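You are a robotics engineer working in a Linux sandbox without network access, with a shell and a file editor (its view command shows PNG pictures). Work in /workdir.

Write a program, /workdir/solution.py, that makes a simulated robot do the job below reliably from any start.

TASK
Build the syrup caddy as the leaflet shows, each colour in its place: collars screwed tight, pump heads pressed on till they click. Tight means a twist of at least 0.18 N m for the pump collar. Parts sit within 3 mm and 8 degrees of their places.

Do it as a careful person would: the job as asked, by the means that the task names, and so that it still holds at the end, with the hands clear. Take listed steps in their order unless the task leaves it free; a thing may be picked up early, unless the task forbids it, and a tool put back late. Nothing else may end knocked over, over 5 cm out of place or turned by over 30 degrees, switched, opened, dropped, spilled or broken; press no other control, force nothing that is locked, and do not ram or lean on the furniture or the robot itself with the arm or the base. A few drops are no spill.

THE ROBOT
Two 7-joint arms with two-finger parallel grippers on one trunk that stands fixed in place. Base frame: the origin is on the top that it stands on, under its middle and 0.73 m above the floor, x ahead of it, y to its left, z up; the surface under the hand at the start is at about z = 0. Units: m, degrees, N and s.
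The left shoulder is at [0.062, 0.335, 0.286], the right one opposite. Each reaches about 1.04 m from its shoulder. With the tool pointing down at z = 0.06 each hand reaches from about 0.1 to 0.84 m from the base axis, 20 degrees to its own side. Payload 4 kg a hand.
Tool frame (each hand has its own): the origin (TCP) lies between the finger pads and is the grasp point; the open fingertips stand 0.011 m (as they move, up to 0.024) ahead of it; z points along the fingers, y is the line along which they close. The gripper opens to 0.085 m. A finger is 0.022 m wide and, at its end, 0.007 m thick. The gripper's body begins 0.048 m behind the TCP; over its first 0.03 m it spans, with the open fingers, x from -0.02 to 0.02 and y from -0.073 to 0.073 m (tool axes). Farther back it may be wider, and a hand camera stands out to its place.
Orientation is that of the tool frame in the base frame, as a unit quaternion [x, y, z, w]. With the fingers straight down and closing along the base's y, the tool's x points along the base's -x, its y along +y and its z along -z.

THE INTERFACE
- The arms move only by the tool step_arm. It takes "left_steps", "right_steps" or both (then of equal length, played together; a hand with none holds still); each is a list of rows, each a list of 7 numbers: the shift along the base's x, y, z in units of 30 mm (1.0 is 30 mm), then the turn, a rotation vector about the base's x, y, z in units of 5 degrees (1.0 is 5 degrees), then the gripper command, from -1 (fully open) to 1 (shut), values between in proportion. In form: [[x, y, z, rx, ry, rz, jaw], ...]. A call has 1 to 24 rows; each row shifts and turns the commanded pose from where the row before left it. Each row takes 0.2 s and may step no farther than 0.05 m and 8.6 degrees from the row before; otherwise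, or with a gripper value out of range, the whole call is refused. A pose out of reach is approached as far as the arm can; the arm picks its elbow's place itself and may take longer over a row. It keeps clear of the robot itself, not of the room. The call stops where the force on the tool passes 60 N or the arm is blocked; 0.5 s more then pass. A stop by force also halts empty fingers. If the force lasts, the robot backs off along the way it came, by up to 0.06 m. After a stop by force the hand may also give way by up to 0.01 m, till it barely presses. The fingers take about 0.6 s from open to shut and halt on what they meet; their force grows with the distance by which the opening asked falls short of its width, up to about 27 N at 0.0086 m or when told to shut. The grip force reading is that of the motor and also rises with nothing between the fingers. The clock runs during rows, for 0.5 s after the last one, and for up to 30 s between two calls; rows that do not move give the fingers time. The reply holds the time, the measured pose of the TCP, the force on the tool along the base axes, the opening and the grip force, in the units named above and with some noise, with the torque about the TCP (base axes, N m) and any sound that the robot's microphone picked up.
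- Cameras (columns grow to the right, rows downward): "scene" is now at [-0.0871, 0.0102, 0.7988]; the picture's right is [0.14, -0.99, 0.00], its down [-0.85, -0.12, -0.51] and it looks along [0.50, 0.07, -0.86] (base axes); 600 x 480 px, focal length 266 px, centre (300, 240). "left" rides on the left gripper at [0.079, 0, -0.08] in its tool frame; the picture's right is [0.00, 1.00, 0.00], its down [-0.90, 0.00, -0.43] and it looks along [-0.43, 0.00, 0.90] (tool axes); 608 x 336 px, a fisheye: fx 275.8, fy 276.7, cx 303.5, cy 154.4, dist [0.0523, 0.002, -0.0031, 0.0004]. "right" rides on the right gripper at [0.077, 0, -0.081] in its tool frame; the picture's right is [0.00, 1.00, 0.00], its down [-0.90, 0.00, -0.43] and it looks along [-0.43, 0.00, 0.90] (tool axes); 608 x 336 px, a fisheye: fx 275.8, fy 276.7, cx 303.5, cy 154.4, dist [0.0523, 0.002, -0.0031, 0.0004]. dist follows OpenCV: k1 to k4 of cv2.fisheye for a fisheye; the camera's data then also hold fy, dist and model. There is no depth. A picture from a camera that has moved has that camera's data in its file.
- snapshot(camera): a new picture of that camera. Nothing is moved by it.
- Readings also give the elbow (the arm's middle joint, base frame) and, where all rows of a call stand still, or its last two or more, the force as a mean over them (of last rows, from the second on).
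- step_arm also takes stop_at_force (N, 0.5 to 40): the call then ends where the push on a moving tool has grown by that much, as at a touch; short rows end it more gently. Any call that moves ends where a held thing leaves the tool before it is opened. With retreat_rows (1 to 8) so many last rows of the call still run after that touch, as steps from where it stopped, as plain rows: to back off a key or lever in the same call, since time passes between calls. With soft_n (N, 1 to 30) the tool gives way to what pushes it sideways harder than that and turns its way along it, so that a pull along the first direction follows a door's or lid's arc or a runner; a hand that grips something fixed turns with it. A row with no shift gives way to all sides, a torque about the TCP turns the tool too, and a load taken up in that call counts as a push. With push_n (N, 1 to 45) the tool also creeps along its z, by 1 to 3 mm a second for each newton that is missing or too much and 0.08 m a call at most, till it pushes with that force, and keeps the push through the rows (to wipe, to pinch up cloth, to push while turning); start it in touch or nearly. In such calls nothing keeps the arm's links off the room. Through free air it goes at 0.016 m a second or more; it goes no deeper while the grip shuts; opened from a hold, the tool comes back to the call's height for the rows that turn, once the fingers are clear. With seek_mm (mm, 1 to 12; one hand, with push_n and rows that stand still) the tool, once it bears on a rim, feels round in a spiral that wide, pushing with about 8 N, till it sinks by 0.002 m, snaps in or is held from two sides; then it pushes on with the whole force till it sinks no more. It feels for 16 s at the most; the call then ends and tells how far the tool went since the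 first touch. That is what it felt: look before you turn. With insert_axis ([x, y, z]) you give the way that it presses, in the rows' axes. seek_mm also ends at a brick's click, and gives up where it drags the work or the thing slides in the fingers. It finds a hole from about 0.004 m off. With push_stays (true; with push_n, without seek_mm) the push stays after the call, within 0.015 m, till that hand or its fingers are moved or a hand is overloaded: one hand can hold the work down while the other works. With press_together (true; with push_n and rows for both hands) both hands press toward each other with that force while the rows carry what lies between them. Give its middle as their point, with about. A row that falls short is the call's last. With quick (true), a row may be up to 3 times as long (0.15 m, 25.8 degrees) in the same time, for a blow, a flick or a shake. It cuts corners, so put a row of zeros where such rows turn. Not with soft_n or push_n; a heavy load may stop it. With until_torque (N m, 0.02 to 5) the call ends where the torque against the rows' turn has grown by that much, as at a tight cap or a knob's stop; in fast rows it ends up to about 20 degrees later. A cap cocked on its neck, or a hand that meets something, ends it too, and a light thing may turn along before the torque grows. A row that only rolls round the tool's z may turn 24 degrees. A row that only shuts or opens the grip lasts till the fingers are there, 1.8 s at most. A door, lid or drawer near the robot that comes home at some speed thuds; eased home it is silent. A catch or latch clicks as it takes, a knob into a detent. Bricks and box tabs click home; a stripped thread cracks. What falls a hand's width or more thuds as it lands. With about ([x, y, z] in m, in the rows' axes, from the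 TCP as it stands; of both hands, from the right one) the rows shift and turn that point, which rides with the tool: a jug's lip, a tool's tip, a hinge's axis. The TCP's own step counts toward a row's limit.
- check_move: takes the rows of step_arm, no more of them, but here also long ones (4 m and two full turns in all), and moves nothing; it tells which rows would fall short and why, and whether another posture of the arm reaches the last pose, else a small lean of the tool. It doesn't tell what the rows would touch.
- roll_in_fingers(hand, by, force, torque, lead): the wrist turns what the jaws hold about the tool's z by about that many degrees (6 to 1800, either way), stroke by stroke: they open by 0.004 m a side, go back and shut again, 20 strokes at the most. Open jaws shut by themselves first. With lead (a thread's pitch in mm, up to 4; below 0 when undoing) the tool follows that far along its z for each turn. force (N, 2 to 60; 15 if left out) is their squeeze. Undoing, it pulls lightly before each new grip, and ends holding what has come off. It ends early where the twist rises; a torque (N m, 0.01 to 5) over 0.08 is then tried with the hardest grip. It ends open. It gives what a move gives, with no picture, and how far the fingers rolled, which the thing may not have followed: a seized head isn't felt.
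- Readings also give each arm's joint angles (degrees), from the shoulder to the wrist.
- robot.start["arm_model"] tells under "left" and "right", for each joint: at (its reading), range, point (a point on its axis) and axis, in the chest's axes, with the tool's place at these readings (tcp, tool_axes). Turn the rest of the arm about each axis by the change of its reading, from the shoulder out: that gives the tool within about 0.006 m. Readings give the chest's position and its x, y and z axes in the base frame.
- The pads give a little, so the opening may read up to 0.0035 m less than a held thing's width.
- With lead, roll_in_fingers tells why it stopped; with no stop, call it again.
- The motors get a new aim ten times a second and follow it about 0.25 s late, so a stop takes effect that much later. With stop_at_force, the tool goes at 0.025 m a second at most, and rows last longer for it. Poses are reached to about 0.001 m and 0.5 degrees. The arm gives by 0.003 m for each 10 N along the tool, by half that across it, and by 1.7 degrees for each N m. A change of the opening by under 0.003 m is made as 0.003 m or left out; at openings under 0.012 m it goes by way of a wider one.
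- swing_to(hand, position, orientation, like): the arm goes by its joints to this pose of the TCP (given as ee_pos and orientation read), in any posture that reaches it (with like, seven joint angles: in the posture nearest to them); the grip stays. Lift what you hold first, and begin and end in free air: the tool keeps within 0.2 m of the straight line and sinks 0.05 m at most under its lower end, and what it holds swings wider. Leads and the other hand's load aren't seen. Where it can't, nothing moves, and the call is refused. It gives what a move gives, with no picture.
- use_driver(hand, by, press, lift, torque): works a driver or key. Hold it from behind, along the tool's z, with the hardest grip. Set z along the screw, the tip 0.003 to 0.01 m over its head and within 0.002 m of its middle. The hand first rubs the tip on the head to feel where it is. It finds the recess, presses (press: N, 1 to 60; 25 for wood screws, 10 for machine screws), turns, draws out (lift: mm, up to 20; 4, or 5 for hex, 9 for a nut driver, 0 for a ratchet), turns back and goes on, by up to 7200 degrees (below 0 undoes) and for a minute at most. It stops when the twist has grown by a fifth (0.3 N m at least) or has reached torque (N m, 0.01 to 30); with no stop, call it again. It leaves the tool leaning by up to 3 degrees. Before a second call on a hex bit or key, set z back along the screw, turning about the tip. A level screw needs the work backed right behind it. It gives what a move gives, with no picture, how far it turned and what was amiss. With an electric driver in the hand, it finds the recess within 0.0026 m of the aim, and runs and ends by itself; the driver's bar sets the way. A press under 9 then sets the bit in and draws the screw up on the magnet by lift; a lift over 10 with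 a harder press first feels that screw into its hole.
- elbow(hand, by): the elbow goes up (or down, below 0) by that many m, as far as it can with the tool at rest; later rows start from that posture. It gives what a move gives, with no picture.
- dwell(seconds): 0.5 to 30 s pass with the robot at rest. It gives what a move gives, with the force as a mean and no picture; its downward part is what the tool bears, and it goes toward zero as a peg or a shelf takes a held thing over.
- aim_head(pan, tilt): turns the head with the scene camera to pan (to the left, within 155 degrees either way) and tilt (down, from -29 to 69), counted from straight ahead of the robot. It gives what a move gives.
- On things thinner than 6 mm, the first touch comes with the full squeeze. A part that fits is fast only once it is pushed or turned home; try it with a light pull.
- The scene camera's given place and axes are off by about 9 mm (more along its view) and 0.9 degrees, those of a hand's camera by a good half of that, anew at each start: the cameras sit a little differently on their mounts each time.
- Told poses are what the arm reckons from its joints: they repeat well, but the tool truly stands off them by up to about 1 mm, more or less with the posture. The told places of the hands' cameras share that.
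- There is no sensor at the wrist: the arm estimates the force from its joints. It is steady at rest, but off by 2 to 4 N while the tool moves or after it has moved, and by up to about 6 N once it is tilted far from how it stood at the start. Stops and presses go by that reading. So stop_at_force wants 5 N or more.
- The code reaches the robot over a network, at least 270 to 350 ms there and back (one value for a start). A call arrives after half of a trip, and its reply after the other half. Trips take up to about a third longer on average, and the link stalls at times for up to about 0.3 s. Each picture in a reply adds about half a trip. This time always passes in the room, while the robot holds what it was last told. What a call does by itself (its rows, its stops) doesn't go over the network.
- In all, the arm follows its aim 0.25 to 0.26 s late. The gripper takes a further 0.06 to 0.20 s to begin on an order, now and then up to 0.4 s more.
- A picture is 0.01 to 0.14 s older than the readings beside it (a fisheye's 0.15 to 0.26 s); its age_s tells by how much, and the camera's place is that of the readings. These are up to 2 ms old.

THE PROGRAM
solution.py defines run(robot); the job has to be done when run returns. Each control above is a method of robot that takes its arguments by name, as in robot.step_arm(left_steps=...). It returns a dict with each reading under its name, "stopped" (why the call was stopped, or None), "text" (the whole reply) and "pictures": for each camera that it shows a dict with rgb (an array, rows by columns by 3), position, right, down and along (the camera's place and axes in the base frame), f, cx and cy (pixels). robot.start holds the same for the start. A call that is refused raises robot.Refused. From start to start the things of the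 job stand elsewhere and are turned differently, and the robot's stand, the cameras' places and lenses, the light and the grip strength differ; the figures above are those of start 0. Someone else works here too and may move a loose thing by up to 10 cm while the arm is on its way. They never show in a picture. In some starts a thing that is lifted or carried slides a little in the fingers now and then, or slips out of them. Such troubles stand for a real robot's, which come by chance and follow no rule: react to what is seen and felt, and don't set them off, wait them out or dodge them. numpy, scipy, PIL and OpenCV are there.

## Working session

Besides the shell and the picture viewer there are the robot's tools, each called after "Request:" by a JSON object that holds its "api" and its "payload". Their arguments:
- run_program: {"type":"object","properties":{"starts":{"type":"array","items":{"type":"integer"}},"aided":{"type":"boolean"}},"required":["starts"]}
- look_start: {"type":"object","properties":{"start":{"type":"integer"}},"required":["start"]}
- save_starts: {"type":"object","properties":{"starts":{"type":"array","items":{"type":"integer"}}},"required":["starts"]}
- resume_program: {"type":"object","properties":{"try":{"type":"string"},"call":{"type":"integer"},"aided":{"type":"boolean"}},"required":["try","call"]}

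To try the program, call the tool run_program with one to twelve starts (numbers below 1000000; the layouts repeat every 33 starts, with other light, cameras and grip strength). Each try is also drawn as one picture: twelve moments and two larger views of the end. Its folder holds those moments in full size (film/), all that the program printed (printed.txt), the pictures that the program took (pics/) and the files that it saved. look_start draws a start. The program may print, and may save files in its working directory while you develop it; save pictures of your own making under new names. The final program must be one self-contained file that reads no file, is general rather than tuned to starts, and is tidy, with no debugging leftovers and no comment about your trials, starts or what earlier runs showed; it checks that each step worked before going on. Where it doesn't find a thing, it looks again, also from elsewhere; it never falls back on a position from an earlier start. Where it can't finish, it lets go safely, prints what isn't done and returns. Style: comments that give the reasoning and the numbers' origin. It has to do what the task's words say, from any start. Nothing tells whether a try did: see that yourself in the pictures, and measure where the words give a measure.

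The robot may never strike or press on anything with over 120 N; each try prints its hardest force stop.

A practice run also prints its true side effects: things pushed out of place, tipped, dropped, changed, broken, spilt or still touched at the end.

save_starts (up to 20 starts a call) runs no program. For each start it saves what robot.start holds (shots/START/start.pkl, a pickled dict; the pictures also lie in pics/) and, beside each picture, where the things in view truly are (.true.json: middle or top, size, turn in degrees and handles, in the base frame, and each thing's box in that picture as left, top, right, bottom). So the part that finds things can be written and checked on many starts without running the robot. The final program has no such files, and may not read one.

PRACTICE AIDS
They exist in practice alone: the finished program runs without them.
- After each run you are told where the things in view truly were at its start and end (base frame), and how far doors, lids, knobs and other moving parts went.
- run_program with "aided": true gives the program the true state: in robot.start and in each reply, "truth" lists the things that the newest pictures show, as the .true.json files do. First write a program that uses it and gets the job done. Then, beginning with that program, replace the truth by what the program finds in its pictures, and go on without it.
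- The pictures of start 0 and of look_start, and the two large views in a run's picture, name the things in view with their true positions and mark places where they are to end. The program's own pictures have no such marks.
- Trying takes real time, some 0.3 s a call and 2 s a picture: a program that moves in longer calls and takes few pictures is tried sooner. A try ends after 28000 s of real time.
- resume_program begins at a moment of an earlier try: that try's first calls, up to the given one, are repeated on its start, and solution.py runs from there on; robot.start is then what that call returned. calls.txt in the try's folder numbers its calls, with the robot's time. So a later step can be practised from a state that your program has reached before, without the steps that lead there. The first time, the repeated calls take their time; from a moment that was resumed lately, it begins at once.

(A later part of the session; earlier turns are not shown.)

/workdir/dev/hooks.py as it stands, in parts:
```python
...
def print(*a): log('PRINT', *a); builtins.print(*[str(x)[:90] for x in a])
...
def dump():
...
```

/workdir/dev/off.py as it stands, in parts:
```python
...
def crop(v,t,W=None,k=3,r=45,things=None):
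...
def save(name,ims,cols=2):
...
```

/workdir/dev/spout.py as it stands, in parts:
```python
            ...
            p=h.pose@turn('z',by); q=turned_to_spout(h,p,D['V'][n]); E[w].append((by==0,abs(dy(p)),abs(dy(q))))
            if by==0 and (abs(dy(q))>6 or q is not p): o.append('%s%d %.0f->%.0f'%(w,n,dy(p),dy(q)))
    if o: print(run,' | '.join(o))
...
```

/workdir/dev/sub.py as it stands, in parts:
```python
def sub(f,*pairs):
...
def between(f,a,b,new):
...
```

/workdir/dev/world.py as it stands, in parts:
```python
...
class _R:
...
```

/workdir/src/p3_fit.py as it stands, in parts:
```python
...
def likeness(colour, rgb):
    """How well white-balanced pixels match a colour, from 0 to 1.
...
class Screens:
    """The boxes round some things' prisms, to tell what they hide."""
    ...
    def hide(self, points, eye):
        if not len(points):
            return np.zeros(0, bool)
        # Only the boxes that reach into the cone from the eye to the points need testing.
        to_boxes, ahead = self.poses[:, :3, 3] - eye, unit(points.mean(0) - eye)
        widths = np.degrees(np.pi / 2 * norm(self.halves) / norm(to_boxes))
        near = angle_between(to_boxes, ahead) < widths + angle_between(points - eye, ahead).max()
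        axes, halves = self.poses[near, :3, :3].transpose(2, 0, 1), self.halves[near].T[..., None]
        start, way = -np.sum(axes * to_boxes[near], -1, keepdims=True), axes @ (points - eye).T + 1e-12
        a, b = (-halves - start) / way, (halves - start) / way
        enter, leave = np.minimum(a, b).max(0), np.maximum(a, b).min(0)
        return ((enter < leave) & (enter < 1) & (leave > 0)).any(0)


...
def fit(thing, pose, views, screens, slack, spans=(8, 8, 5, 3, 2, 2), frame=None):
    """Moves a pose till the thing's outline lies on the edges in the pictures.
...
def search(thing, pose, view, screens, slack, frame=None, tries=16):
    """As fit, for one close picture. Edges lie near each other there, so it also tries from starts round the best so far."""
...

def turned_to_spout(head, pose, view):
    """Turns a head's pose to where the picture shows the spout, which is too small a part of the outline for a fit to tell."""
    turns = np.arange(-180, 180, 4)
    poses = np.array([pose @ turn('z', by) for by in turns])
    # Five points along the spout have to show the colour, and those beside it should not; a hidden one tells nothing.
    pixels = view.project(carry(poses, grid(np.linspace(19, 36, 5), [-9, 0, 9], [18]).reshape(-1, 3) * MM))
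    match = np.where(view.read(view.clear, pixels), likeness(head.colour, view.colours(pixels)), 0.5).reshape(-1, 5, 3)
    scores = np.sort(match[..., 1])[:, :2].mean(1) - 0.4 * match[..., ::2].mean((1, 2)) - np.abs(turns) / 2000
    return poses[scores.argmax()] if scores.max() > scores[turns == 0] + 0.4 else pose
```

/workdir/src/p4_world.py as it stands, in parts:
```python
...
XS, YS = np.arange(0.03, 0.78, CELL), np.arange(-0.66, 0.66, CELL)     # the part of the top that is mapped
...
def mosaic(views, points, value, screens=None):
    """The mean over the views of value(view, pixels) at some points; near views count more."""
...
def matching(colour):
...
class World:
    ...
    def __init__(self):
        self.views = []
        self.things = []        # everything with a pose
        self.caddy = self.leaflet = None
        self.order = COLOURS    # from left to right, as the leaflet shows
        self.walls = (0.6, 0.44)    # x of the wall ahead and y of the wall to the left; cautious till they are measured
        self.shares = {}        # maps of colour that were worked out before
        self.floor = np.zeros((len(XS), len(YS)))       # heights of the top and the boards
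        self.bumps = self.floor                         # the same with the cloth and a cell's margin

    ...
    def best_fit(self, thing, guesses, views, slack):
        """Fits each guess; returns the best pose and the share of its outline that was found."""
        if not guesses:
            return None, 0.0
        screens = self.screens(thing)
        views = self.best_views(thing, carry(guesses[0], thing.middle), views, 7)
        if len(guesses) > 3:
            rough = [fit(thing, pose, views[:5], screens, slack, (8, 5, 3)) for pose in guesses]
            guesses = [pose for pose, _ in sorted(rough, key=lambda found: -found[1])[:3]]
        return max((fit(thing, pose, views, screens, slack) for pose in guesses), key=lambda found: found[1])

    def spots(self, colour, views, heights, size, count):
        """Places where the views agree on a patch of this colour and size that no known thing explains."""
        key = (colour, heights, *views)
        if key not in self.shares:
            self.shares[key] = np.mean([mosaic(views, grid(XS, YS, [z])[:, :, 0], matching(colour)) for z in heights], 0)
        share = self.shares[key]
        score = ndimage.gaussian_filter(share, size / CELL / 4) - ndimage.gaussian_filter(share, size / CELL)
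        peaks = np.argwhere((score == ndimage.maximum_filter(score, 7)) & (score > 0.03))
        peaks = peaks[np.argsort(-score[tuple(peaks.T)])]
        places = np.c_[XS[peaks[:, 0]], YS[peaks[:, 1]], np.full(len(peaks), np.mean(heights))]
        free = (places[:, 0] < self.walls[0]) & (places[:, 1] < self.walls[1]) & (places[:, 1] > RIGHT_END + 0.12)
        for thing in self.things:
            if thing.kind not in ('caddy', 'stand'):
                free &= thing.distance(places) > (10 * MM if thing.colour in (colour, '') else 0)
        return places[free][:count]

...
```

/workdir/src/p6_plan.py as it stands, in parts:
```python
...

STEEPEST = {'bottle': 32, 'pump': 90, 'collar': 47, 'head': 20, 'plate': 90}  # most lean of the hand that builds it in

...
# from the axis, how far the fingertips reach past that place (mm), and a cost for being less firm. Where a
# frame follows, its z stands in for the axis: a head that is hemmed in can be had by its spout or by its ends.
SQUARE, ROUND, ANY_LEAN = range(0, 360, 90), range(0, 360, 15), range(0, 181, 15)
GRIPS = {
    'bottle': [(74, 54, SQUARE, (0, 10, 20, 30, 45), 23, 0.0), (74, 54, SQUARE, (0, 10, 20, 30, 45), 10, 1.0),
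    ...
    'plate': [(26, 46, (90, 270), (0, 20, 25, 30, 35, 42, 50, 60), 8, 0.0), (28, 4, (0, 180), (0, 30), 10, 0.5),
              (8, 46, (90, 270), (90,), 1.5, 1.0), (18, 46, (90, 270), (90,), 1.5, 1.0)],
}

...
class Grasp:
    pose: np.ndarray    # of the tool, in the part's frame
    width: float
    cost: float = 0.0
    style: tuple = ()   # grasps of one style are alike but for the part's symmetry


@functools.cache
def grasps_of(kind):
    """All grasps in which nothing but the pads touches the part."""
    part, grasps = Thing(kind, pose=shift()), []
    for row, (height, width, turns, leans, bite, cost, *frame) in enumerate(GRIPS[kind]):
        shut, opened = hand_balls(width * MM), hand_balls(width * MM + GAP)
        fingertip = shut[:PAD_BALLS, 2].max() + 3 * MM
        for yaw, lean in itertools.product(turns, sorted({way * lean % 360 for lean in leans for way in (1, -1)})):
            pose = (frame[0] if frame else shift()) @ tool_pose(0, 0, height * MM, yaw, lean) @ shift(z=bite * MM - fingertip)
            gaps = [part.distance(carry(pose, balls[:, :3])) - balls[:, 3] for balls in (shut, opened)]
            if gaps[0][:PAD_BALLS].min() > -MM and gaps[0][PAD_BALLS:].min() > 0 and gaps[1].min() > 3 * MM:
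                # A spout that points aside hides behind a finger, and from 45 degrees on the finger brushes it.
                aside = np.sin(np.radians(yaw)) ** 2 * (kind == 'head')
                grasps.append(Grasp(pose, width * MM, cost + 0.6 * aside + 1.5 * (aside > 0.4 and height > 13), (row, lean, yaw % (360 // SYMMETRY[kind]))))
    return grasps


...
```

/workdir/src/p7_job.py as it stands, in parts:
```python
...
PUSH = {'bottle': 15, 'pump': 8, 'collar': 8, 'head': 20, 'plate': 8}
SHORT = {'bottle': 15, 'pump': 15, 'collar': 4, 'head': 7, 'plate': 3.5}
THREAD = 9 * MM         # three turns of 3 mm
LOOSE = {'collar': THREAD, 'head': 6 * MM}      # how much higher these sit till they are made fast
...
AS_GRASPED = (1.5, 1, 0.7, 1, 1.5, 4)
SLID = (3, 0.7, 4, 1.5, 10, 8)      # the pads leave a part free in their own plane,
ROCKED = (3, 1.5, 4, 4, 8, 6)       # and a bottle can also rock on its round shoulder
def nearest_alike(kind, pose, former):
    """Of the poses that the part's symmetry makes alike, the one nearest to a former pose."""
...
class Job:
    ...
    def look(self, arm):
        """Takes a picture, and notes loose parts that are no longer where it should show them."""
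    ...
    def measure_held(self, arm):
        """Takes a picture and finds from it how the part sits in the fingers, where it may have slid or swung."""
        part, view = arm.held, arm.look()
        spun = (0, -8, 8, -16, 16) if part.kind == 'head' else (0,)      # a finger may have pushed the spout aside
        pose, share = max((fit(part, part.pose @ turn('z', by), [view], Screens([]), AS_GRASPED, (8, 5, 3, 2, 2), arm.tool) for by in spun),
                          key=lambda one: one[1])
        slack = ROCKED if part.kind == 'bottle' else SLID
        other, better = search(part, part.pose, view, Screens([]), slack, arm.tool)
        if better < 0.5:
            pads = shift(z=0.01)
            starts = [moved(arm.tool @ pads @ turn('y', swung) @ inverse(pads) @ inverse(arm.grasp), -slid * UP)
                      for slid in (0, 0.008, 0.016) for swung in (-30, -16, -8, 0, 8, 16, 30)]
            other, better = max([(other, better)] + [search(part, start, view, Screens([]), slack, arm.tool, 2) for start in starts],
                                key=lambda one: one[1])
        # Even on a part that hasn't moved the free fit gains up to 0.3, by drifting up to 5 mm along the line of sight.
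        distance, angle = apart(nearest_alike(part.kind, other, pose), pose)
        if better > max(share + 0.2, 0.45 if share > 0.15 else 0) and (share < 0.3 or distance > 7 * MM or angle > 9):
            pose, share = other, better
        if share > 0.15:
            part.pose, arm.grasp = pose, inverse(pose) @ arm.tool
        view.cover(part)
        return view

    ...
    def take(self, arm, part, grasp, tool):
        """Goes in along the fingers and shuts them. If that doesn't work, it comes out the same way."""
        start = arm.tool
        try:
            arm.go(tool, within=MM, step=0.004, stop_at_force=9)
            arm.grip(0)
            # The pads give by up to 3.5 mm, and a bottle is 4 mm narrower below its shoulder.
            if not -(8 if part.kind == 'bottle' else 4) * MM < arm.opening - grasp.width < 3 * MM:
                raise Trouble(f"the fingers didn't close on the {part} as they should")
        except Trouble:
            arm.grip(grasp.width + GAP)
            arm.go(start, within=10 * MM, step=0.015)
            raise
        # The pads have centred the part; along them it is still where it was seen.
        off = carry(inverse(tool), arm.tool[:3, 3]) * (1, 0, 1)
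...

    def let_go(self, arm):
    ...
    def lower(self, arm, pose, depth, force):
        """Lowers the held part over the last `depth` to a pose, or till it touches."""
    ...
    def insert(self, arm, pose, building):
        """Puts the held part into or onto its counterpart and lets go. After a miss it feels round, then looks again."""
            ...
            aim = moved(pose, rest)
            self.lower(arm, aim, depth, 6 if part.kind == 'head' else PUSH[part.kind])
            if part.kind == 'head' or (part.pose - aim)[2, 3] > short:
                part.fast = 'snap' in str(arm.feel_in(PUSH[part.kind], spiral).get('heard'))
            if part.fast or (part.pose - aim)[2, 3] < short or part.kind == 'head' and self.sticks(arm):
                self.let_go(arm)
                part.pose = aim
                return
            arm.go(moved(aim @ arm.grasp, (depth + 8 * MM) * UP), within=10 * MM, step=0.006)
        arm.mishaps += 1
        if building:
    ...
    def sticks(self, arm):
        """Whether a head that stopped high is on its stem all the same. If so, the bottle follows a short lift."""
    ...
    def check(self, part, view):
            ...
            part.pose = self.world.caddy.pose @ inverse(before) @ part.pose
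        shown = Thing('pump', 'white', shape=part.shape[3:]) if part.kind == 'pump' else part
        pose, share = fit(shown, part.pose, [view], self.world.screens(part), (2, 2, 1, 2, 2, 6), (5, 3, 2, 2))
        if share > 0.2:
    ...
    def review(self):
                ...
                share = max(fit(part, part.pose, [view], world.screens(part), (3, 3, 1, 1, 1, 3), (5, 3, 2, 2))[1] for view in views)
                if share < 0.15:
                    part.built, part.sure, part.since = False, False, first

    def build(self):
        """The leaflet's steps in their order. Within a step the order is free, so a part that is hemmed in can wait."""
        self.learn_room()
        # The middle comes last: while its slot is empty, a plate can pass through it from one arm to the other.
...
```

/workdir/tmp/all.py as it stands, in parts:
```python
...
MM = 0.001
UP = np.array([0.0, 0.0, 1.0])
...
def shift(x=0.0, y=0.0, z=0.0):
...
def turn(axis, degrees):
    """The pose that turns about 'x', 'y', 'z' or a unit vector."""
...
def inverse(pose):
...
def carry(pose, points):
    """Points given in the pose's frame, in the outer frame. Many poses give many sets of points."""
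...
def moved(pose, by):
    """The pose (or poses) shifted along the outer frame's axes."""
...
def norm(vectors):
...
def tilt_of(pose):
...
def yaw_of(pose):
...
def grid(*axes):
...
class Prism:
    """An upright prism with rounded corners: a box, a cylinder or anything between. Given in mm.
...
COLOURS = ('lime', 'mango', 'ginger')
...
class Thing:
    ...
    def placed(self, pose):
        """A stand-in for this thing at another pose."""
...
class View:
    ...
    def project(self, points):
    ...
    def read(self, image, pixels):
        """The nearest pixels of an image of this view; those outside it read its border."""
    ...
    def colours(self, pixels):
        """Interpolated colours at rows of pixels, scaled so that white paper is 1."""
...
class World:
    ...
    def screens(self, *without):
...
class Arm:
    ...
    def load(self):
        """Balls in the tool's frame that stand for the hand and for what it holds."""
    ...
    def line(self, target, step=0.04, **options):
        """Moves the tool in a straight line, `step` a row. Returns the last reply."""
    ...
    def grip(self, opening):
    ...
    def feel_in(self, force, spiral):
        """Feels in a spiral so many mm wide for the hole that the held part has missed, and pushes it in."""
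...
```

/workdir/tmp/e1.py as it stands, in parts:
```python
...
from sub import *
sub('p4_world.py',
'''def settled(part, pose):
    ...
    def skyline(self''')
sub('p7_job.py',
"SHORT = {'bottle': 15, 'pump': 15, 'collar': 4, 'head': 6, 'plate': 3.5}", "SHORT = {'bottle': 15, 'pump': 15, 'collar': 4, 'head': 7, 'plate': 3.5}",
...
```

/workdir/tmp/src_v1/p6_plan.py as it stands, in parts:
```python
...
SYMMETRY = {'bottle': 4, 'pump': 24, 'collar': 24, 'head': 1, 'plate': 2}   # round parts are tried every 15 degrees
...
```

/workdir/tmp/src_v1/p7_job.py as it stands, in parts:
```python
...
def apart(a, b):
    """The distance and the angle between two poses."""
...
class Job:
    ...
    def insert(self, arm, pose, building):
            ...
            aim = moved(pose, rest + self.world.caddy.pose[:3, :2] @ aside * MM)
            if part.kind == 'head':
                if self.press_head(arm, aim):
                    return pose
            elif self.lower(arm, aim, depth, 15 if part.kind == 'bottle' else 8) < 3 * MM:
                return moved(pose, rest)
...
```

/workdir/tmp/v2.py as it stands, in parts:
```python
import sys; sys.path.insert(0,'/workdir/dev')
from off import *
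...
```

```bash
cd /workdir; cat > tmp/e2.py <<'EOF'
import sys; sys.path.insert(0,'/workdir/dev')
from sub import *
between('p3_fit.py','def turned_to_spout',None,'''def turned_to_spout(head, views, screens):
    """A head's pose, turned to where the pictures show its spout. That is too small a part of the outline for a fit to tell."""
    turns = np.arange(-180, 180, 4)
    poses = np.array([head.pose @ turn('z', by) for by in turns])
    # Five points along the spout have to show the colour, and those beside it should not; a hidden one tells nothing.
    probes = carry(poses, grid(np.linspace(19, 36, 5), [-9, 0, 9], [18]).reshape(-1, 3) * MM)
    total, count = 0.06, 0.1
    for view in views:
        pixels = view.project(probes)
        shown = view.read(view.clear, pixels) * ~screens.hide(probes.reshape(-1, 3), view.eye).reshape(len(turns), -1)
        total, count = total + shown * likeness(head.colour, view.colours(pixels)), count + shown
    match = (total / count).reshape(-1, 5, 3)
    scores = np.sort(match[..., 1])[:, :2].mean(1) - 0.4 * match[..., ::2].mean((1, 2)) - np.abs(turns) / 2000
    best = scores.argmax()
    return poses[best] if abs(turns[best]) > 4 and scores[best] > scores[turns == 0] + 0.35 else head.pose
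''')
between('p7_job.py',"        part, view = arm.held, arm.look()\n","        if share > 0.15:\n            part.pose, arm.grasp",'''        part, view, bare = arm.held, arm.look(), Screens([])
        pose, share = fit(part, part.pose, [view], bare, AS_GRASPED, (8, 5, 3, 2, 2), arm.tool)
        slack = ROCKED if part.kind == 'bottle' else SLID
        other, better = search(part, part.pose, view, bare, slack, arm.tool)
        if better < 0.5 or share < 0.35:
            pads = shift(z=0.01)
            starts = [moved(arm.tool @ pads @ turn('y', swung) @ inverse(pads) @ inverse(arm.grasp), -slid * UP)
                      for slid in (0, 0.007, 0.014, 0.021) for swung in (-30, -16, -8, 0, 8, 16, 30)]
            other, better = max([(other, better)] + [search(part, start, view, bare, slack, arm.tool, 2) for start in starts],
                                key=lambda one: one[1])
        # Even on a part that hasn't moved the free fit gains up to 0.3, by drifting up to 5 mm along the line of sight.
        distance, angle = apart(nearest_alike(part.kind, other, pose), pose)
        if better > max(share + 0.2, 0.45 if share > 0.15 else 0) and (share < 0.3 or distance > 7 * MM or angle > 9):
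            pose, share = other, better
        if part.kind == 'head' and share > 0.3:     # a finger may have pushed the spout aside
            pose, share = fit(part, turned_to_spout(part.placed(pose), [view], bare), [view], bare, (0.3, 0.3, 0.3, 0.3, 0.3, 4), (3, 2), arm.tool)
''')
sub('p7_job.py',
'''        shown = Thing('pump', 'white', shape=part.shape[3:]) if part.kind == 'pump' else part
''','''        if part.kind == 'head':
            part.pose = turned_to_spout(part, self.world.views[part.since:], self.world.screens(part))
        shown = Thing('pump', 'white', shape=part.shape[3:]) if part.kind == 'pump' else part
''',
'''                if share < 0.15:
                    part.built, part.sure, part.since = False, False, first
''','''                if share < 0.15:
                    part.built, part.sure, part.since = False, False, first
                elif part.kind == 'head':
                    part.pose = turned_to_spout(part, views, world.screens(part))
                    part.built = apart(part.pose, world.caddy.pose @ part.seat)[1] < 7
''')
between('p7_job.py',"            self.lower(arm, aim, depth, 6 if","                self.let_go(arm)\n                part.pose = aim",'''            self.lower(arm, aim, depth, 6 if part.kind == 'head' else PUSH[part.kind])
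            felt = False
            if part.kind == 'head' or (part.pose - aim)[2, 3] > short:
                reply = arm.feel_in(PUSH[part.kind], spiral)
                part.fast, felt = 'snap' in str(reply.get('heard')), 'sank' in (reply['stopped'] or '')
            # Where the hand felt it go in, the part may be as much lower as it can slide in the fingers unseen.
            if part.fast or (part.pose - aim)[2, 3] < short + UNSEEN * felt or part.kind == 'head' and self.sticks(arm):
''')
sub('p7_job.py',"THREAD = 9 * MM ","UNSEEN = 7 * MM         # a slide along the fingers up to this long looks much like none\nTHREAD = 9 * MM ",
"distance > 7 * MM or angle > 9","distance > UNSEEN or angle > 9")
EOF
python3 tmp/e2.py; cd dev; sed -i 's/q=turned_to_spout(h,p,D\[.V.\]\[n\])/q=turned_to_spout(h.placed(p),[D["V"][n]],Screens([]))/; s/ or q is not p/ or abs(q-p).max()>0/' spout.py; OMP_NUM_THREADS=1 python3 spout.py $(cd ../runs; ls -d 015* 016*); grep -h -A1 "= lower" ../runs/01[56]*/log.txt | grep -B1 "seek_mm.*sank" | grep -c lower;  for f in ../runs/01[456]*/log.txt; do grep -E "> insert|= to_go_on|= lower|= feel_in|> build_in" $f | awk '/build_in/{k=$(NF-1)" "$NF} /= lower/{h=$NF} /feel_in/{ if ($0 ~ /sank/) {match($0,/touch: \[[^]]*\]/); print k,h,substr($0,RSTART+7,RLENGTH-7)}}'; done | sort | awk '{printf "%s%s", $0, (NR%4?"  ":"\n")}'
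```

```text
015_start0 held89 9->-3 | held90 25->-3 | held91 33->1 | held92 41->-3 | held93 33->-3 | held94 41->41 | held95 33->33
015_start42 held91 -2->6 | held92 -18->6
015_start43 held97 12->0
015_start48 held88 -9->3
016_start22 check103 85->5 | check104 86->38 | held100 36->4 | held101 52->4 | held102 68->4
016_start27 check116 -8->-8 | held115 -8->-8
016_start29 held129 -10->-2
016_start42 held88 1->69
check 260 wrong starts: fixed 0.8 kept 0.08
held 322 wrong starts: fixed 0.87 kept 0.07
20
(black collar) 15.1 [-0.0015, 0.0, -0.0183]  (black collar) 15.5 [-0.0015, -0.0004, -0.0084]  (black collar) 16.1 [-0.0012, 0.0009, -0.018]  (black collar) 16.7 [-0.0001, -0.0001, -0.0176]
(black collar) 16.9 [0.0004, -0.0007, -0.0176]  (black collar) 17.0 [-0.0008, -0.0014, -0.0178]  (black collar) 17.1 [0.0, -0.0003, -0.0176]  (black collar) 17.4 [-0.0002, -0.0006, -0.0156]
(black collar) 17.7 [-0.0018, -0.0004, -0.0163]  (black collar) 18.4 [-0.0001, 0.0011, -0.0179]  (black collar) 18.6 [-0.0003, -0.0003, -0.0177]  (black collar) 19.2 [0.0004, -0.0002, -0.0172]
(black collar) 23.8 [-0.0019, 0.0004, -0.0282]  (ginger bottle) 29.1 [-0.0007, 0.0002, -0.0297]  (ginger head) 6.9 [-0.0012, 0.0004, -0.0099]  (ginger head) 6.9 [0.0007, -0.0007, -0.0075]
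(ginger head) 7.6 [0.0, 0.0008, -0.0075]  (ginger head) 8.9 [-0.0014, 0.0005, -0.0054]  (ginger plate) 10.8 [0.0036, -0.0015, -0.0114]  (ginger plate) 12.5 [0.0027, 0.0006, -0.012]
(ginger plate) 12.9 [0.001, -0.0016, -0.0113]  (ginger plate) 13.4 [-0.0003, -0.0043, -0.0119]  (ginger plate) 14.5 [0.0025, 0.0017, -0.0121]  (ginger plate) 15.0 [-0.0014, 0.0008, -0.0106]
(ginger plate) 15.1 [-0.0009, -0.0004, -0.0107]  (ginger plate) 15.6 [-0.0036, -0.0004, -0.0115]  (ginger plate) 15.8 [-0.0022, -0.0016, -0.0107]  (lime bottle) 26.2 [0.0014, -0.002, -0.0283]
(lime head) 5.2 [-0.0039, 0.0004, -0.0062]  (lime plate) 10.2 [0.0033, -0.0009, -0.012]  (lime plate) 15.4 [-0.0048, -0.0004, -0.0121]  (lime plate) 15.9 [-0.0042, 0.0001, -0.0121]
(lime plate) 16.1 [-0.0044, -0.0005, -0.0121]  (lime plate) 16.4 [-0.0047, 0.0014, -0.012]  (mango bottle) 29.3 [0.0013, 0.0023, -0.0298]  (mango head) 6.8 [0.0029, -0.0012, -0.009]
(mango head) 8.6 [-0.0014, 0.0004, -0.0096]  (mango plate) 10.4 [0.0024, -0.0001, -0.012]  (mango plate) 10.5 [-0.0014, -0.0007, -0.0051]  (mango plate) 10.9 [-0.0009, -0.0005, -0.0058]
(mango plate) 12.3 [-0.0015, -0.0011, -0.0104]  (mango plate) 12.5 [-0.0009, -0.001, -0.0104]  (mango plate) 12.5 [-0.001, 0.002, -0.0116]  (mango plate) 14.8 [-0.0027, 0.0003, -0.0074]
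(mango plate) 15.1 [-0.003, -0.0006, -0.0076]  (mango plate) 7.7 [-0.0045, -0.0013, -0.0089]  (mango plate) 7.7 [0.0011, -0.0031, -0.0091]  (mango plate) 9.2 [-0.001, 0.0004, -0.0058]
(mango plate) 9.7 [-0.0027, -0.0029, -0.0084]  (white pump) 35.0 [0.0071, 0.0033, -0.0257]  
```

```bash
cd /workdir; for f in runs/01[456]*/log.txt; do grep -E "= measure_held|= lower|= feel_in|> build_in|PRINT|= check" $f | awk -v f=$f '/build_in/{k=$(NF-1)" "$NF} k~/plate/ && /measure_held/{match($0,/ERR\[[^]]*\] true t[0-9]*/); e=substr($0,RSTART,RLENGTH); match($0,/inhand .*/); ih=substr($0,RSTART,RLENGTH)} k~/plate/ && /= lower/{h=$NF} k~/plate/ && /feel_in/{match($0,/touch: \[[^]]*\]/); print substr(f,6,12),$1,k,e,ih,"high",h,substr($0,RSTART+7,RLENGTH-7),($0~/sank/)}'; done | cut -c1-190; echo; cat runs/01[56]*/log.txt | grep -E "= lower .* 0.009 8\)" | awk '{print int($NF)}' | sort -n | uniq -c | tr '\n' ';'
```

```text
014_start1/l 1611.1 (ginger plate) ERR[ 3.4 -0.6 -1.5] true t3 inhand [10.5 0.9 39.5|t153.9 y-92.7] high 10.8 [0.0036, -0.0015, -0.0114] 1
014_start1/l 1669.0 (lime plate) ERR[ 3.8  0.2 -1.8] true t2 inhand [7.6 0.7 41.8|t153.7 y-89.6] high 10.2 [0.0033, -0.0009, -0.012] 1
014_start1/l 1725.5 (mango plate) ERR[-3.2 -0.2 -1.6] true t6 inhand [7.4 0.1 40.5|t160.8 y-91.4] high 7.7 [0.0011, -0.0031, -0.0091] 1
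014_start11/ 1384.7 (ginger plate) ERR[ 2.4 -0.9  0.6] true t1 inhand [10.9 -0.1 37.9|t154.7 y-88.8] high 13.4 [-0.0003, -0.0043, -0.0119] 1
014_start11/ 1491.2 (mango plate) ERR[ 1.7 -0.6  0.6] true t0 inhand [9.7 -0.3 37.8|t155.0 y-89.7] high 12.5 [-0.0009, -0.001, -0.0104] 1
014_start12/ 1413.4 (mango plate) ERR[-0.5 -0.9 -2. ] true t6 inhand [7.3 1.0 41.0|t160.9 y-89.2] high 7.7 [-0.0045, -0.0013, -0.0089] 1
014_start12/ 1457.8 (mango plate) ERR[-4.4  0.7  1.5] true t16 inhand [11.4 -0.1 36.9|t153.6 y-90.6] high 10.5 [-0.0014, -0.0007, -0.0051] 1
014_start12/ 1477.6 (mango plate) ERR[-6.2  2.1  2.3] true t15 inhand [12.3 2.0 35.8|t153.3 y-91.8] high 10.9 [-0.0009, -0.0005, -0.0058] 1
014_start12/ 1503.8 (mango plate) ERR[-7.6  1.9  3.2] true t16 inhand [13.7 1.9 35.9|t153.0 y-92.5] high 15.1 [-0.003, -0.0006, -0.0076] 1
014_start12/ 1518.0 (mango plate) ERR[-7.   2.6  3.1] true t18 inhand [14.8 1.9 35.9|t152.8 y-92.7] high 14.8 [-0.0027, 0.0003, -0.0074] 1
014_start4/l 1264.1 (ginger plate) ERR[ 1.9  2.1 -0.6] true t0 inhand [9.9 1.3 40.9|t155.2 y-90.4] high 12.5 [0.0027, 0.0006, -0.012] 1
014_start5/l 1212.2 (mango plate) ERR[ 2.1 -0.4 -0.2] true t0 inhand [12.8 0.5 39.0|t154.8 y-89.6] high 10.4 [0.0024, -0.0001, -0.012] 1
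014_start6/l 1411.6 (mango plate) ERR[-0.5  1.1  1.6] true t8 inhand [7.4 -1.1 41.1|t162.7 y-89.8] high 9.7 [-0.0027, -0.0029, -0.0084] 1
014_start6/l 1464.5 (mango plate) ERR[-0.5 -0.4  1. ] true t9 inhand [10.0 -0.6 36.4|t147.2 y-88.4] high 9.2 [-0.001, 0.0004, -0.0058] 1
015_start43/ 1567.0 (mango plate) ERR[0.8 0.  0.8] true t1 inhand [7.8 0.6 38.6|t156.6 y-89.8] high 12.3 [-0.0015, -0.0011, -0.0104] 1
015_start46/ 1406.1 (ginger plate) ERR[ 1.  -0.8 -0.4] true t1 inhand [10.7 -0.2 37.8|t156.0 y-89.3] high 12.9 [0.001, -0.0016, -0.0113] 1
015_start52/ 1140.7 (ginger plate) ERR[0.3 0.7 1.3] true t1 inhand [10.2 0.7 37.7|t155.4 y-90.0] high 14.5 [0.0025, 0.0017, -0.0121] 1
016_start22/ 1405.7 (ginger plate) ERR[-1.5 -0.1  4.3] true t1 inhand [13.3 0.5 37.1|t155.1 y-90.1] high 15.0 [-0.0014, 0.0008, -0.0106] 1
016_start22/ 1420.8 (ginger plate) ERR[-2.3 -1.1  4.2] true t1 inhand [14.5 0.2 36.8|t154.3 y-91.4] high 15.6 [-0.0036, -0.0004, -0.0115] 1
016_start22/ 1443.6 (ginger plate) ERR[-2.1 -1.1  4.1] true t1 inhand [13.8 -0.4 36.8|t154.3 y-90.4] high 15.1 [-0.0009, -0.0004, -0.0107] 1
016_start22/ 1459.3 (ginger plate) ERR[-2.6 -0.8  4.2] true t1 inhand [14.8 -0.5 36.8|t153.7 y-92.9] high 15.8 [-0.0022, -0.0016, -0.0107] 1
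016_start22/ 1590.2 (lime plate) ERR[2.6 1.1 0.3] true t1 inhand [11.6 0.1 36.0|t153.5 y-91.3] high 12.4 [-0.0041, -0.002, 0.0002] 0
016_start22/ 1649.8 (mango plate) ERR[2.8 0.7 0.5] true t1 inhand [10.5 0.3 36.8|t153.9 y-89.7] high 12.5 [-0.001, 0.002, -0.0116] 1
016_start42/ 1250.7 (lime plate) ERR[-2.2 -0.2  3.6] true t2 inhand [12.3 -0.0 38.2|t154.9 y-90.0] high 16.4 [-0.0047, 0.0014, -0.012] 1
016_start42/ 1265.2 (lime plate) ERR[-2.1 -0.6  3.6] true t1 inhand [12.6 -0.1 38.3|t154.9 y-90.2] high 15.9 [-0.0042, 0.0001, -0.0121] 1
016_start42/ 1290.4 (lime plate) ERR[-2.4 -0.   3.9] true t0 inhand [12.1 -0.3 38.4|t154.9 y-90.0] high 15.4 [-0.0048, -0.0004, -0.0121] 1
016_start42/ 1304.6 (lime plate) ERR[-2.1 -0.3  3.4] true t1 inhand [12.3 -0.6 38.4|t154.9 y-90.0] high 16.1 [-0.0044, -0.0005, -0.0121] 1

     28 0;     22 1;      8 2;      4 12;      1 14;      6 15;      2 16;
```

```bash
cd /workdir/dev; cat > moved.py <<'EOF'
import pickle,sys,numpy as np
for run in sys.argv[1:]:
    D=pickle.load(open(f'/workdir/runs/{run}/dump.pkl','rb')); known=[]; o=[]
    for n,T in enumerate(D['truths']):
        for x in T or []:
            c=np.array(x['centre'])
            if 'caddy' in x['name']: cad=c
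            if n<18 and not any(k[0]==x['name'] and np.linalg.norm(c-k[1])<.006 for k in known):
                known.append((x['name'],c))
                continue
            if c[2]<.08 and not any(k[0]==x['name'] and np.linalg.norm(c-k[1])<.006 for k in known):
                known.append((x['name'],c))
                if 'caddy' in x['name'] or abs(c[0]-cad[0])>.085 or abs(c[1]-cad[1])>.13: o.append('v%d %s %s'%(n,x['name'].replace('pump ',''),(c*1000).astype(int).tolist()))
    n0=len([k for k in known]); names=[k[0] for k in known]
    first=[]
    for T in D['truths'][:18]:
        for x in T or []:
            if not any(k[0]==x['name'] and np.linalg.norm(np.array(x['centre'])-k[1])<.006 for k in first): first.append((x['name'],np.array(x['centre'])))
    print(run,len(first),'; '.join(o)[:260])
EOF
python3 moved.py $(cd ../runs; ls -d 015* 016*)
```

```text
015_start0 16 
015_start30 16 v38 board [343, -303, 47]; v56 collar [332, 142, 20]
015_start36 16 v63 collar [344, 253, 20]
015_start40 16 v35 board [390, -270, 47]; v77 syrup pump [270, -24, 27]; v77 ginger bottle [287, -42, 35]; v77 collar [253, -8, 20]; v77 head [245, 64, 12]
015_start42 16 v32 mango bottle [231, -1, 53]; v80 syrup pump [270, -71, 30]; v80 collar [249, -79, 20]; v80 head [188, -94, 11]
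015_start43 16 v36 bottle board [390, 290, 5]; v42 ginger bottle [283, 53, 26]
015_start46 17 v35 ginger bottle [685, 252, 26]; v64 bottle board [390, 240, 5]; v65 board [396, -313, 47]; v96 head [230, -92, 40]; v97 head [230, -92, 12]
015_start47 16 v35 mango bottle [233, -1, 53]; v85 head [656, -325, 12]
015_start48 17 
015_start50 17 
015_start51 16 
015_start52 16 v55 bottle board [394, 276, 5]
016_start20 16 
016_start21 16 v22 ginger bottle [491, 450, 53]
016_start22 17 v24 lime bottle [471, 296, 62]; v67 bottle board [399, 309, 5]; v89 head [239, -177, 15]; v113 ginger name plate [240, 1, 2]; v142 ginger name plate [361, -347, 11]; v147 ginger name plate [430, -481, 2]; v155 ginger name plate [449, -480, 2]; v165 ginger name
016_start23 16 v27 lime bottle [490, 30, 53]
016_start25 16 v19 ginger bottle [375, 436, 53]
016_start26 16 v29 mango bottle [599, 439, 26]
016_start27 16 v22 ginger bottle [253, 20, 53]; v48 syrup pump [460, 175, 21]; v76 board [355, -260, 47]
016_start28 16 
016_start29 16 v32 mango bottle [430, 198, 43]; v32 collar [271, 315, 20]; v32 collar [512, 376, 20]; v34 mango bottle [430, 207, 44]; v34 collar [271, 322, 20]; v34 collar [512, 384, 20]; v47 mango bottle [209, -60, 53]
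016_start31 16 
016_start32 18 v33 board [390, -270, 47]
016_start42 16 v32 mango bottle [231, -1, 53]; v111 lime name plate [221, 81, 2]; v134 lime name plate [156, -48, 18]
```

```bash
cd /workdir/dev; cat > ../tmp/v2.py <<'EOF'
import sys; sys.path.insert(0,'/workdir/dev')
from off import *
ims=[]
for run,ns in (('016_start22',(106,107,133,138,139,140,146,154)),):
    D=load(run)
    for n in ns:
        f=[f for f in D['fits'] if f[0]==n and f[1]=='plate'][-1]; ims.append(crop(D['V'][n],Thing('plate',f[2],f[4]),k=3,r=62,things=[Thing('collar','black',shift(5,5,5))]))
save('a',ims,4)
D=load('016_start42'); print([x for x in D['truths'][-1] if 'plate' in x['name']])
EOF
OMP_NUM_THREADS=1 python3 ../tmp/v2.py
```

```text
[{'name': 'lime name plate', 'centre': [0.333, 0.118, 0.031], 'size': [0.046, 0.004, 0.036], 'yaw': -92.0, 'tilt': 0, 'foot_top_z': [0.013, 0.049]}, {'name': 'mango name plate', 'centre': [0.329, 0.03, 0.031], 'size': [0.046, 0.004, 0.036], 'yaw': 88.0, 'tilt': 0, 'foot_top_z': [0.013, 0.049]}, {'name': 'ginger name plate', 'centre': [0.326, -0.058, 0.031], 'size': [0.046, 0.004, 0.036], 'yaw': 87.0, 'tilt': 0, 'foot_top_z': [0.013, 0.049]}]
```

View /workdir/tmp/a.png

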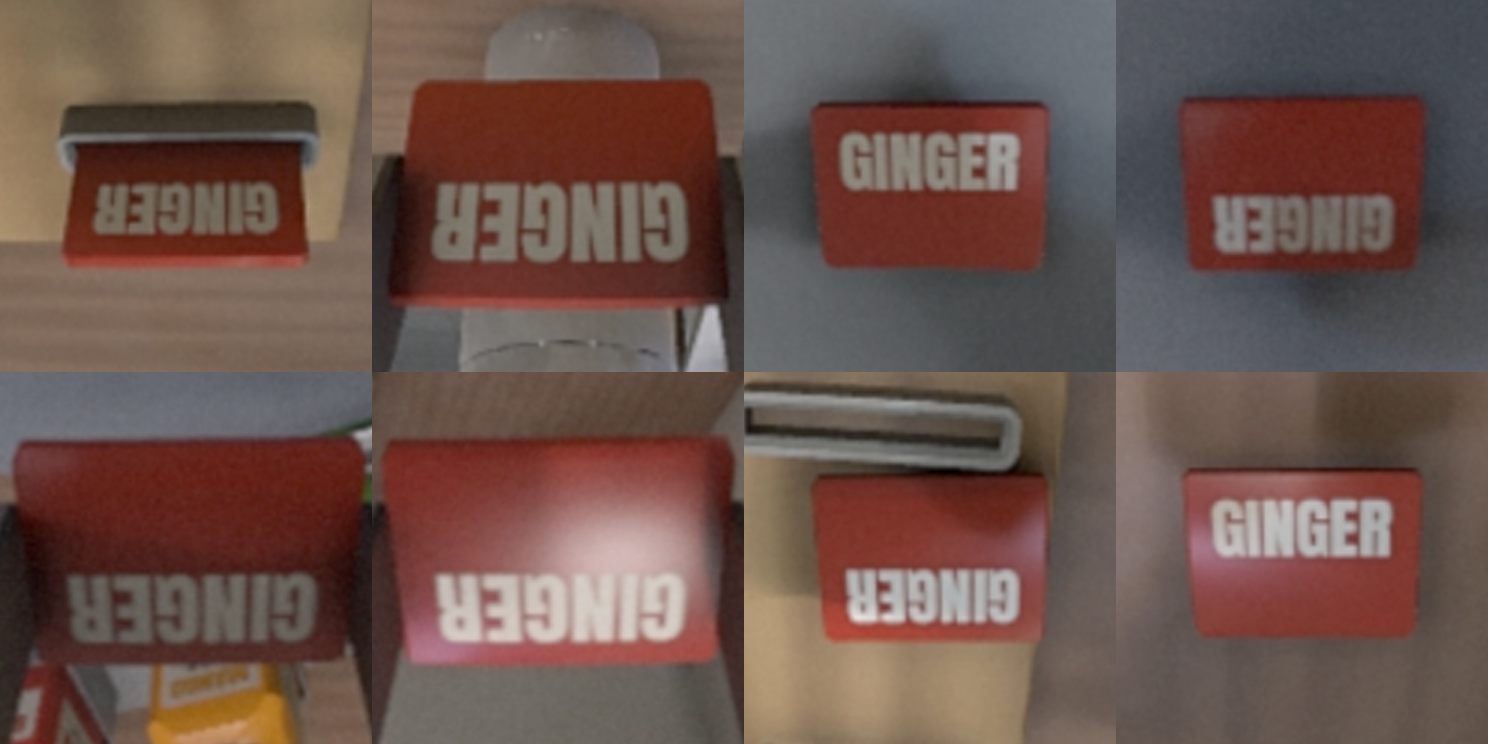

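```bash
cd /workdir; cat > tmp/e3.py <<'EOF'
import sys; sys.path.insert(0,'/workdir/dev')
from sub import *
open('/workdir/src/p3_fit.py','a').write('''

def lettering_up(pose, views, screens):
    """A plate's pose, or the same turned over if the pictures show its lettering in the lower half."""
    strokes = np.zeros(2)
    for view in views:
        side = np.sign(pose[:3, 1] @ (view.eye - pose[:3, 3]))
        points = carry(pose, grid(np.arange(-16, 17), [2 * side], [8, 11, 14, 22, 25, 28])[:, 0] * MM)
        pixels = view.project(points)
        shown = view.read(view.clear, pixels) * ~screens.hide(points.reshape(-1, 3), view.eye).reshape(-1, 6)
        # Pale strokes make steps along a line, which a highlight doesn't. They count where both halves show.
        steps = np.abs(np.diff(view.colours(pixels)[..., 2], axis=0)) * shown[1:] * shown[1:, ::-1]
        strokes += steps.reshape(-1, 2, 3).sum((0, 2))
    return pose @ shift(z=36 * MM) @ turn('y', 180) if strokes[0] > strokes[1] + 1 else pose
''')
sub('p4_world.py',
'''        return max((fit(thing, pose, views, screens, slack) for pose in guesses), key=lambda found: found[1])
''','''        pose, share = max((fit(thing, pose, views, screens, slack) for pose in guesses), key=lambda found: found[1])
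        return lettering_up(pose, views, screens) if thing.kind == 'plate' else pose, share
''',
'''        key = (colour, heights, *views)
        if key not in self.shares:
            self.shares[key] = np.mean([mosaic(views, grid(XS, YS, [z])[:, :, 0], matching(colour)) for z in heights], 0)
        share = self.shares[key]
''','''        alike = Screens([thing for thing in self.things if thing.colour == colour and colour in COLOURS], 2 * MM)
        share = np.mean([mosaic(views, grid(XS, YS, [z])[:, :, 0], matching(colour), alike) for z in heights], 0)
''',
"        self.shares = {}        # maps of colour that were worked out before\n","",
"(10 * MM if thing.colour in (colour, '') else 0)","(10 * MM if thing.colour in (colour, '') and colour not in COLOURS else 0)")
sub('p3_fit.py',"        if not len(points):\n            return np.zeros(0, bool)","        if not len(points) or not len(self.poses):\n            return np.zeros(len(points), bool)")
sub('p6_plan.py',
'''              (8, 46, (90, 270), (90,), 1.5, 1.0), (18, 46, (90, 270), (90,), 1.5, 1.0)],
''','''              (10, 46, (90, 270), (90,), -1, 1.2), (18, 46, (90, 270), (90,), -1, 1.0),
              (18, 46, (90, 270), (70, 110), -5, 2.0), (18, 46, (90, 270), (50, 130), -9, 2.5),
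              (10, 46, (90, 270), (140, 160, 180), 8, 1.0),
              *[(0, 36, (90, 270), leans, bite, cost, shift(z=0.018) @ turn('y', 90))
                for leans, bite, cost in (((90,), -1, 1.5), ((70, 110), -5, 2.5), ((50, 130), -9, 3.0), ((0, 25, 155, 180), 0, 2.0))]],
''',
'''# frame follows, its z stands in for the axis: a head that is hemmed in can be had by its spout or by its ends.
''','''# frame follows, its z stands in for the axis: a head that is hemmed in can be had by its spout or by its ends.
# A fallen plate is only 4 mm high, so the fingertips are planned to stop short of it and to feel their way on.
''',
'''    style: tuple = ()   # grasps of one style are alike but for the part's symmetry
''','''    style: tuple = ()   # grasps of one style are alike but for the part's symmetry
    feel: float = 0.0   # how far the fingertips go on from there, unless they touch
''',
'''                grasps.append(Grasp(pose, width * MM, cost + 0.6 * aside + 1.5 * (aside > 0.4 and height > 13), (row, lean, yaw % (360 // SYMMETRY[kind]))))
''','''                awkward = 0.6 * aside + 1.5 * (aside > 0.4 and height > 13)
                style = row, lean, yaw % (360 // SYMMETRY[kind])
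                grasps.append(Grasp(pose, width * MM, cost + awkward, style, (6 - bite) * MM * (bite < 0)))
''',
"STEEPEST = {'bottle': 32, 'pump': 90, 'collar': 47, 'head': 20, 'plate': 90}","STEEPEST = {'bottle': 32, 'pump': 90, 'collar': 47, 'head': 20, 'plate': 61}")
sub('p7_job.py',
'''            arm.grip(0)
            # The pads give''','''            if grasp.feel:
                arm.grip(grasp.width + 7 * MM)
                arm.line(tool @ shift(z=grasp.feel), step=0.001, stop_at_force=5)
            arm.grip(0)
            # The pads give''')
EOF
python3 tmp/e3.py
cat >> dev/world.py <<'EOF'
def job_at(run,k,upto=None):
    """the job as it stood at checkpoint k, with the views up to `upto`"""
    D=load(run); n=int(run.split('start')[1]); r=_R(); r.start=pickle.load(open('/workdir/shots/%d/start.pkl'%(n%33),'rb'))
    j=Job(r); c=D['cks'][k]; w=j.world; w.things[:]=[]; parts={}
    for kind,colour,pose,shape,seat,built,fast,sure,since,i in c['things']:
        if shape:
            prisms=[Prism.__new__(Prism) for _ in shape]
            for p,d in zip(prisms,shape): p.__dict__=d
        t=Thing(kind,colour,pose,prisms if shape else None,seat,built,fast,sure,since); w.things.append(t)
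        if i>=0: parts[i]=t
        if kind in('caddy','leaflet'): setattr(w,kind,t)
    j.parts=[parts[i] for i in sorted(parts)]; w.walls,w.order,w.floor,w.bumps=c['walls'],c['order'],D['floor'],D['bumps']
    j.arms[0].readings.update(c['readings']); w.views=D['V'][:upto or c['n']]
    return j,D
def part(j,kind,colour=None): return next(p for p in j.parts if p.kind==kind and not p.built and colour in(None,p.colour))
def P(T): return '[%.1f %.1f %.1f|t%.1f y%.1f]'%(*(T[:3,3]*1000),tilt_of(T),yaw_of(T))
EOF
grep -E "CK|PRINT|recognise" runs/015_start46/log.txt | awk '$1>1500' | cut -c1-170 | head -12; cd dev; cat > ../tmp/g1.py <<'EOF'
import sys; sys.path.insert(0,'/workdir/dev')
from world import *
import collections
print(collections.Counter(g.style[0] for g in grasps_of('plate')))
EOF
python3 ../tmp/g1.py
```

```text
1521.2   148 CK 15 call 495
1559.3   152 PRINT Trying again: the mango plate slipped out of the fingers.
1559.3   152 CK 16 call 508
1573.8   153 = recognise (mango plate) -> 0.274 [355.2 -101.8 0.1|t0.0 y113.2] ERR[ 19.2 -17.8 -21.9] true t164 y-91.0
1591.8   163 = recognise (mango plate) -> 0.3372 [283.6 -505.2 -0.0|t0.0 y161.1] ERR[ -52.4 -421.2  -22. ] true t164 y-91.0
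1641.2   166 = recognise (mango plate) -> 0.382 [281.7 -503.8 1.9|t90.0 y0.9] ERR[ -54.  -437.8  -38.1] true t164 y-91.0
1661.0   176 = recognise (mango plate) -> 0.3583 [407.9 109.1 2.2|t90.0 y178.7] ERR[ 72.3 211.1 -37.8] true t164 y-91.0
1714.8   178 = recognise (mango plate) -> 0.1445 [405.8 104.0 4.7|t85.4 y179.5] ERR[ 70.  205.9 -33.9] true t164 y-91.0
1731.7   188 = recognise (mango plate) -> 0.09301 [404.6 103.3 10.8|t90.0 y179.5] ERR[ 68.8 205.3 -29.2] true t164 y-91.0
1755.1   197 = recognise (mango plate) -> 0.103 [406.9 93.3 14.0|t89.9 y-176.2] ERR[ 69.7 195.2 -26. ] true t164 y-91.0
1755.1   197 PRINT Trying again: the mango plate can't be found.
1755.1   197 CK 17 call 579
Counter({0: 30, 10: 12, 6: 10, 4: 8, 5: 8, 8: 8, 9: 8, 1: 6, 2: 4, 3: 4, 7: 4})
```

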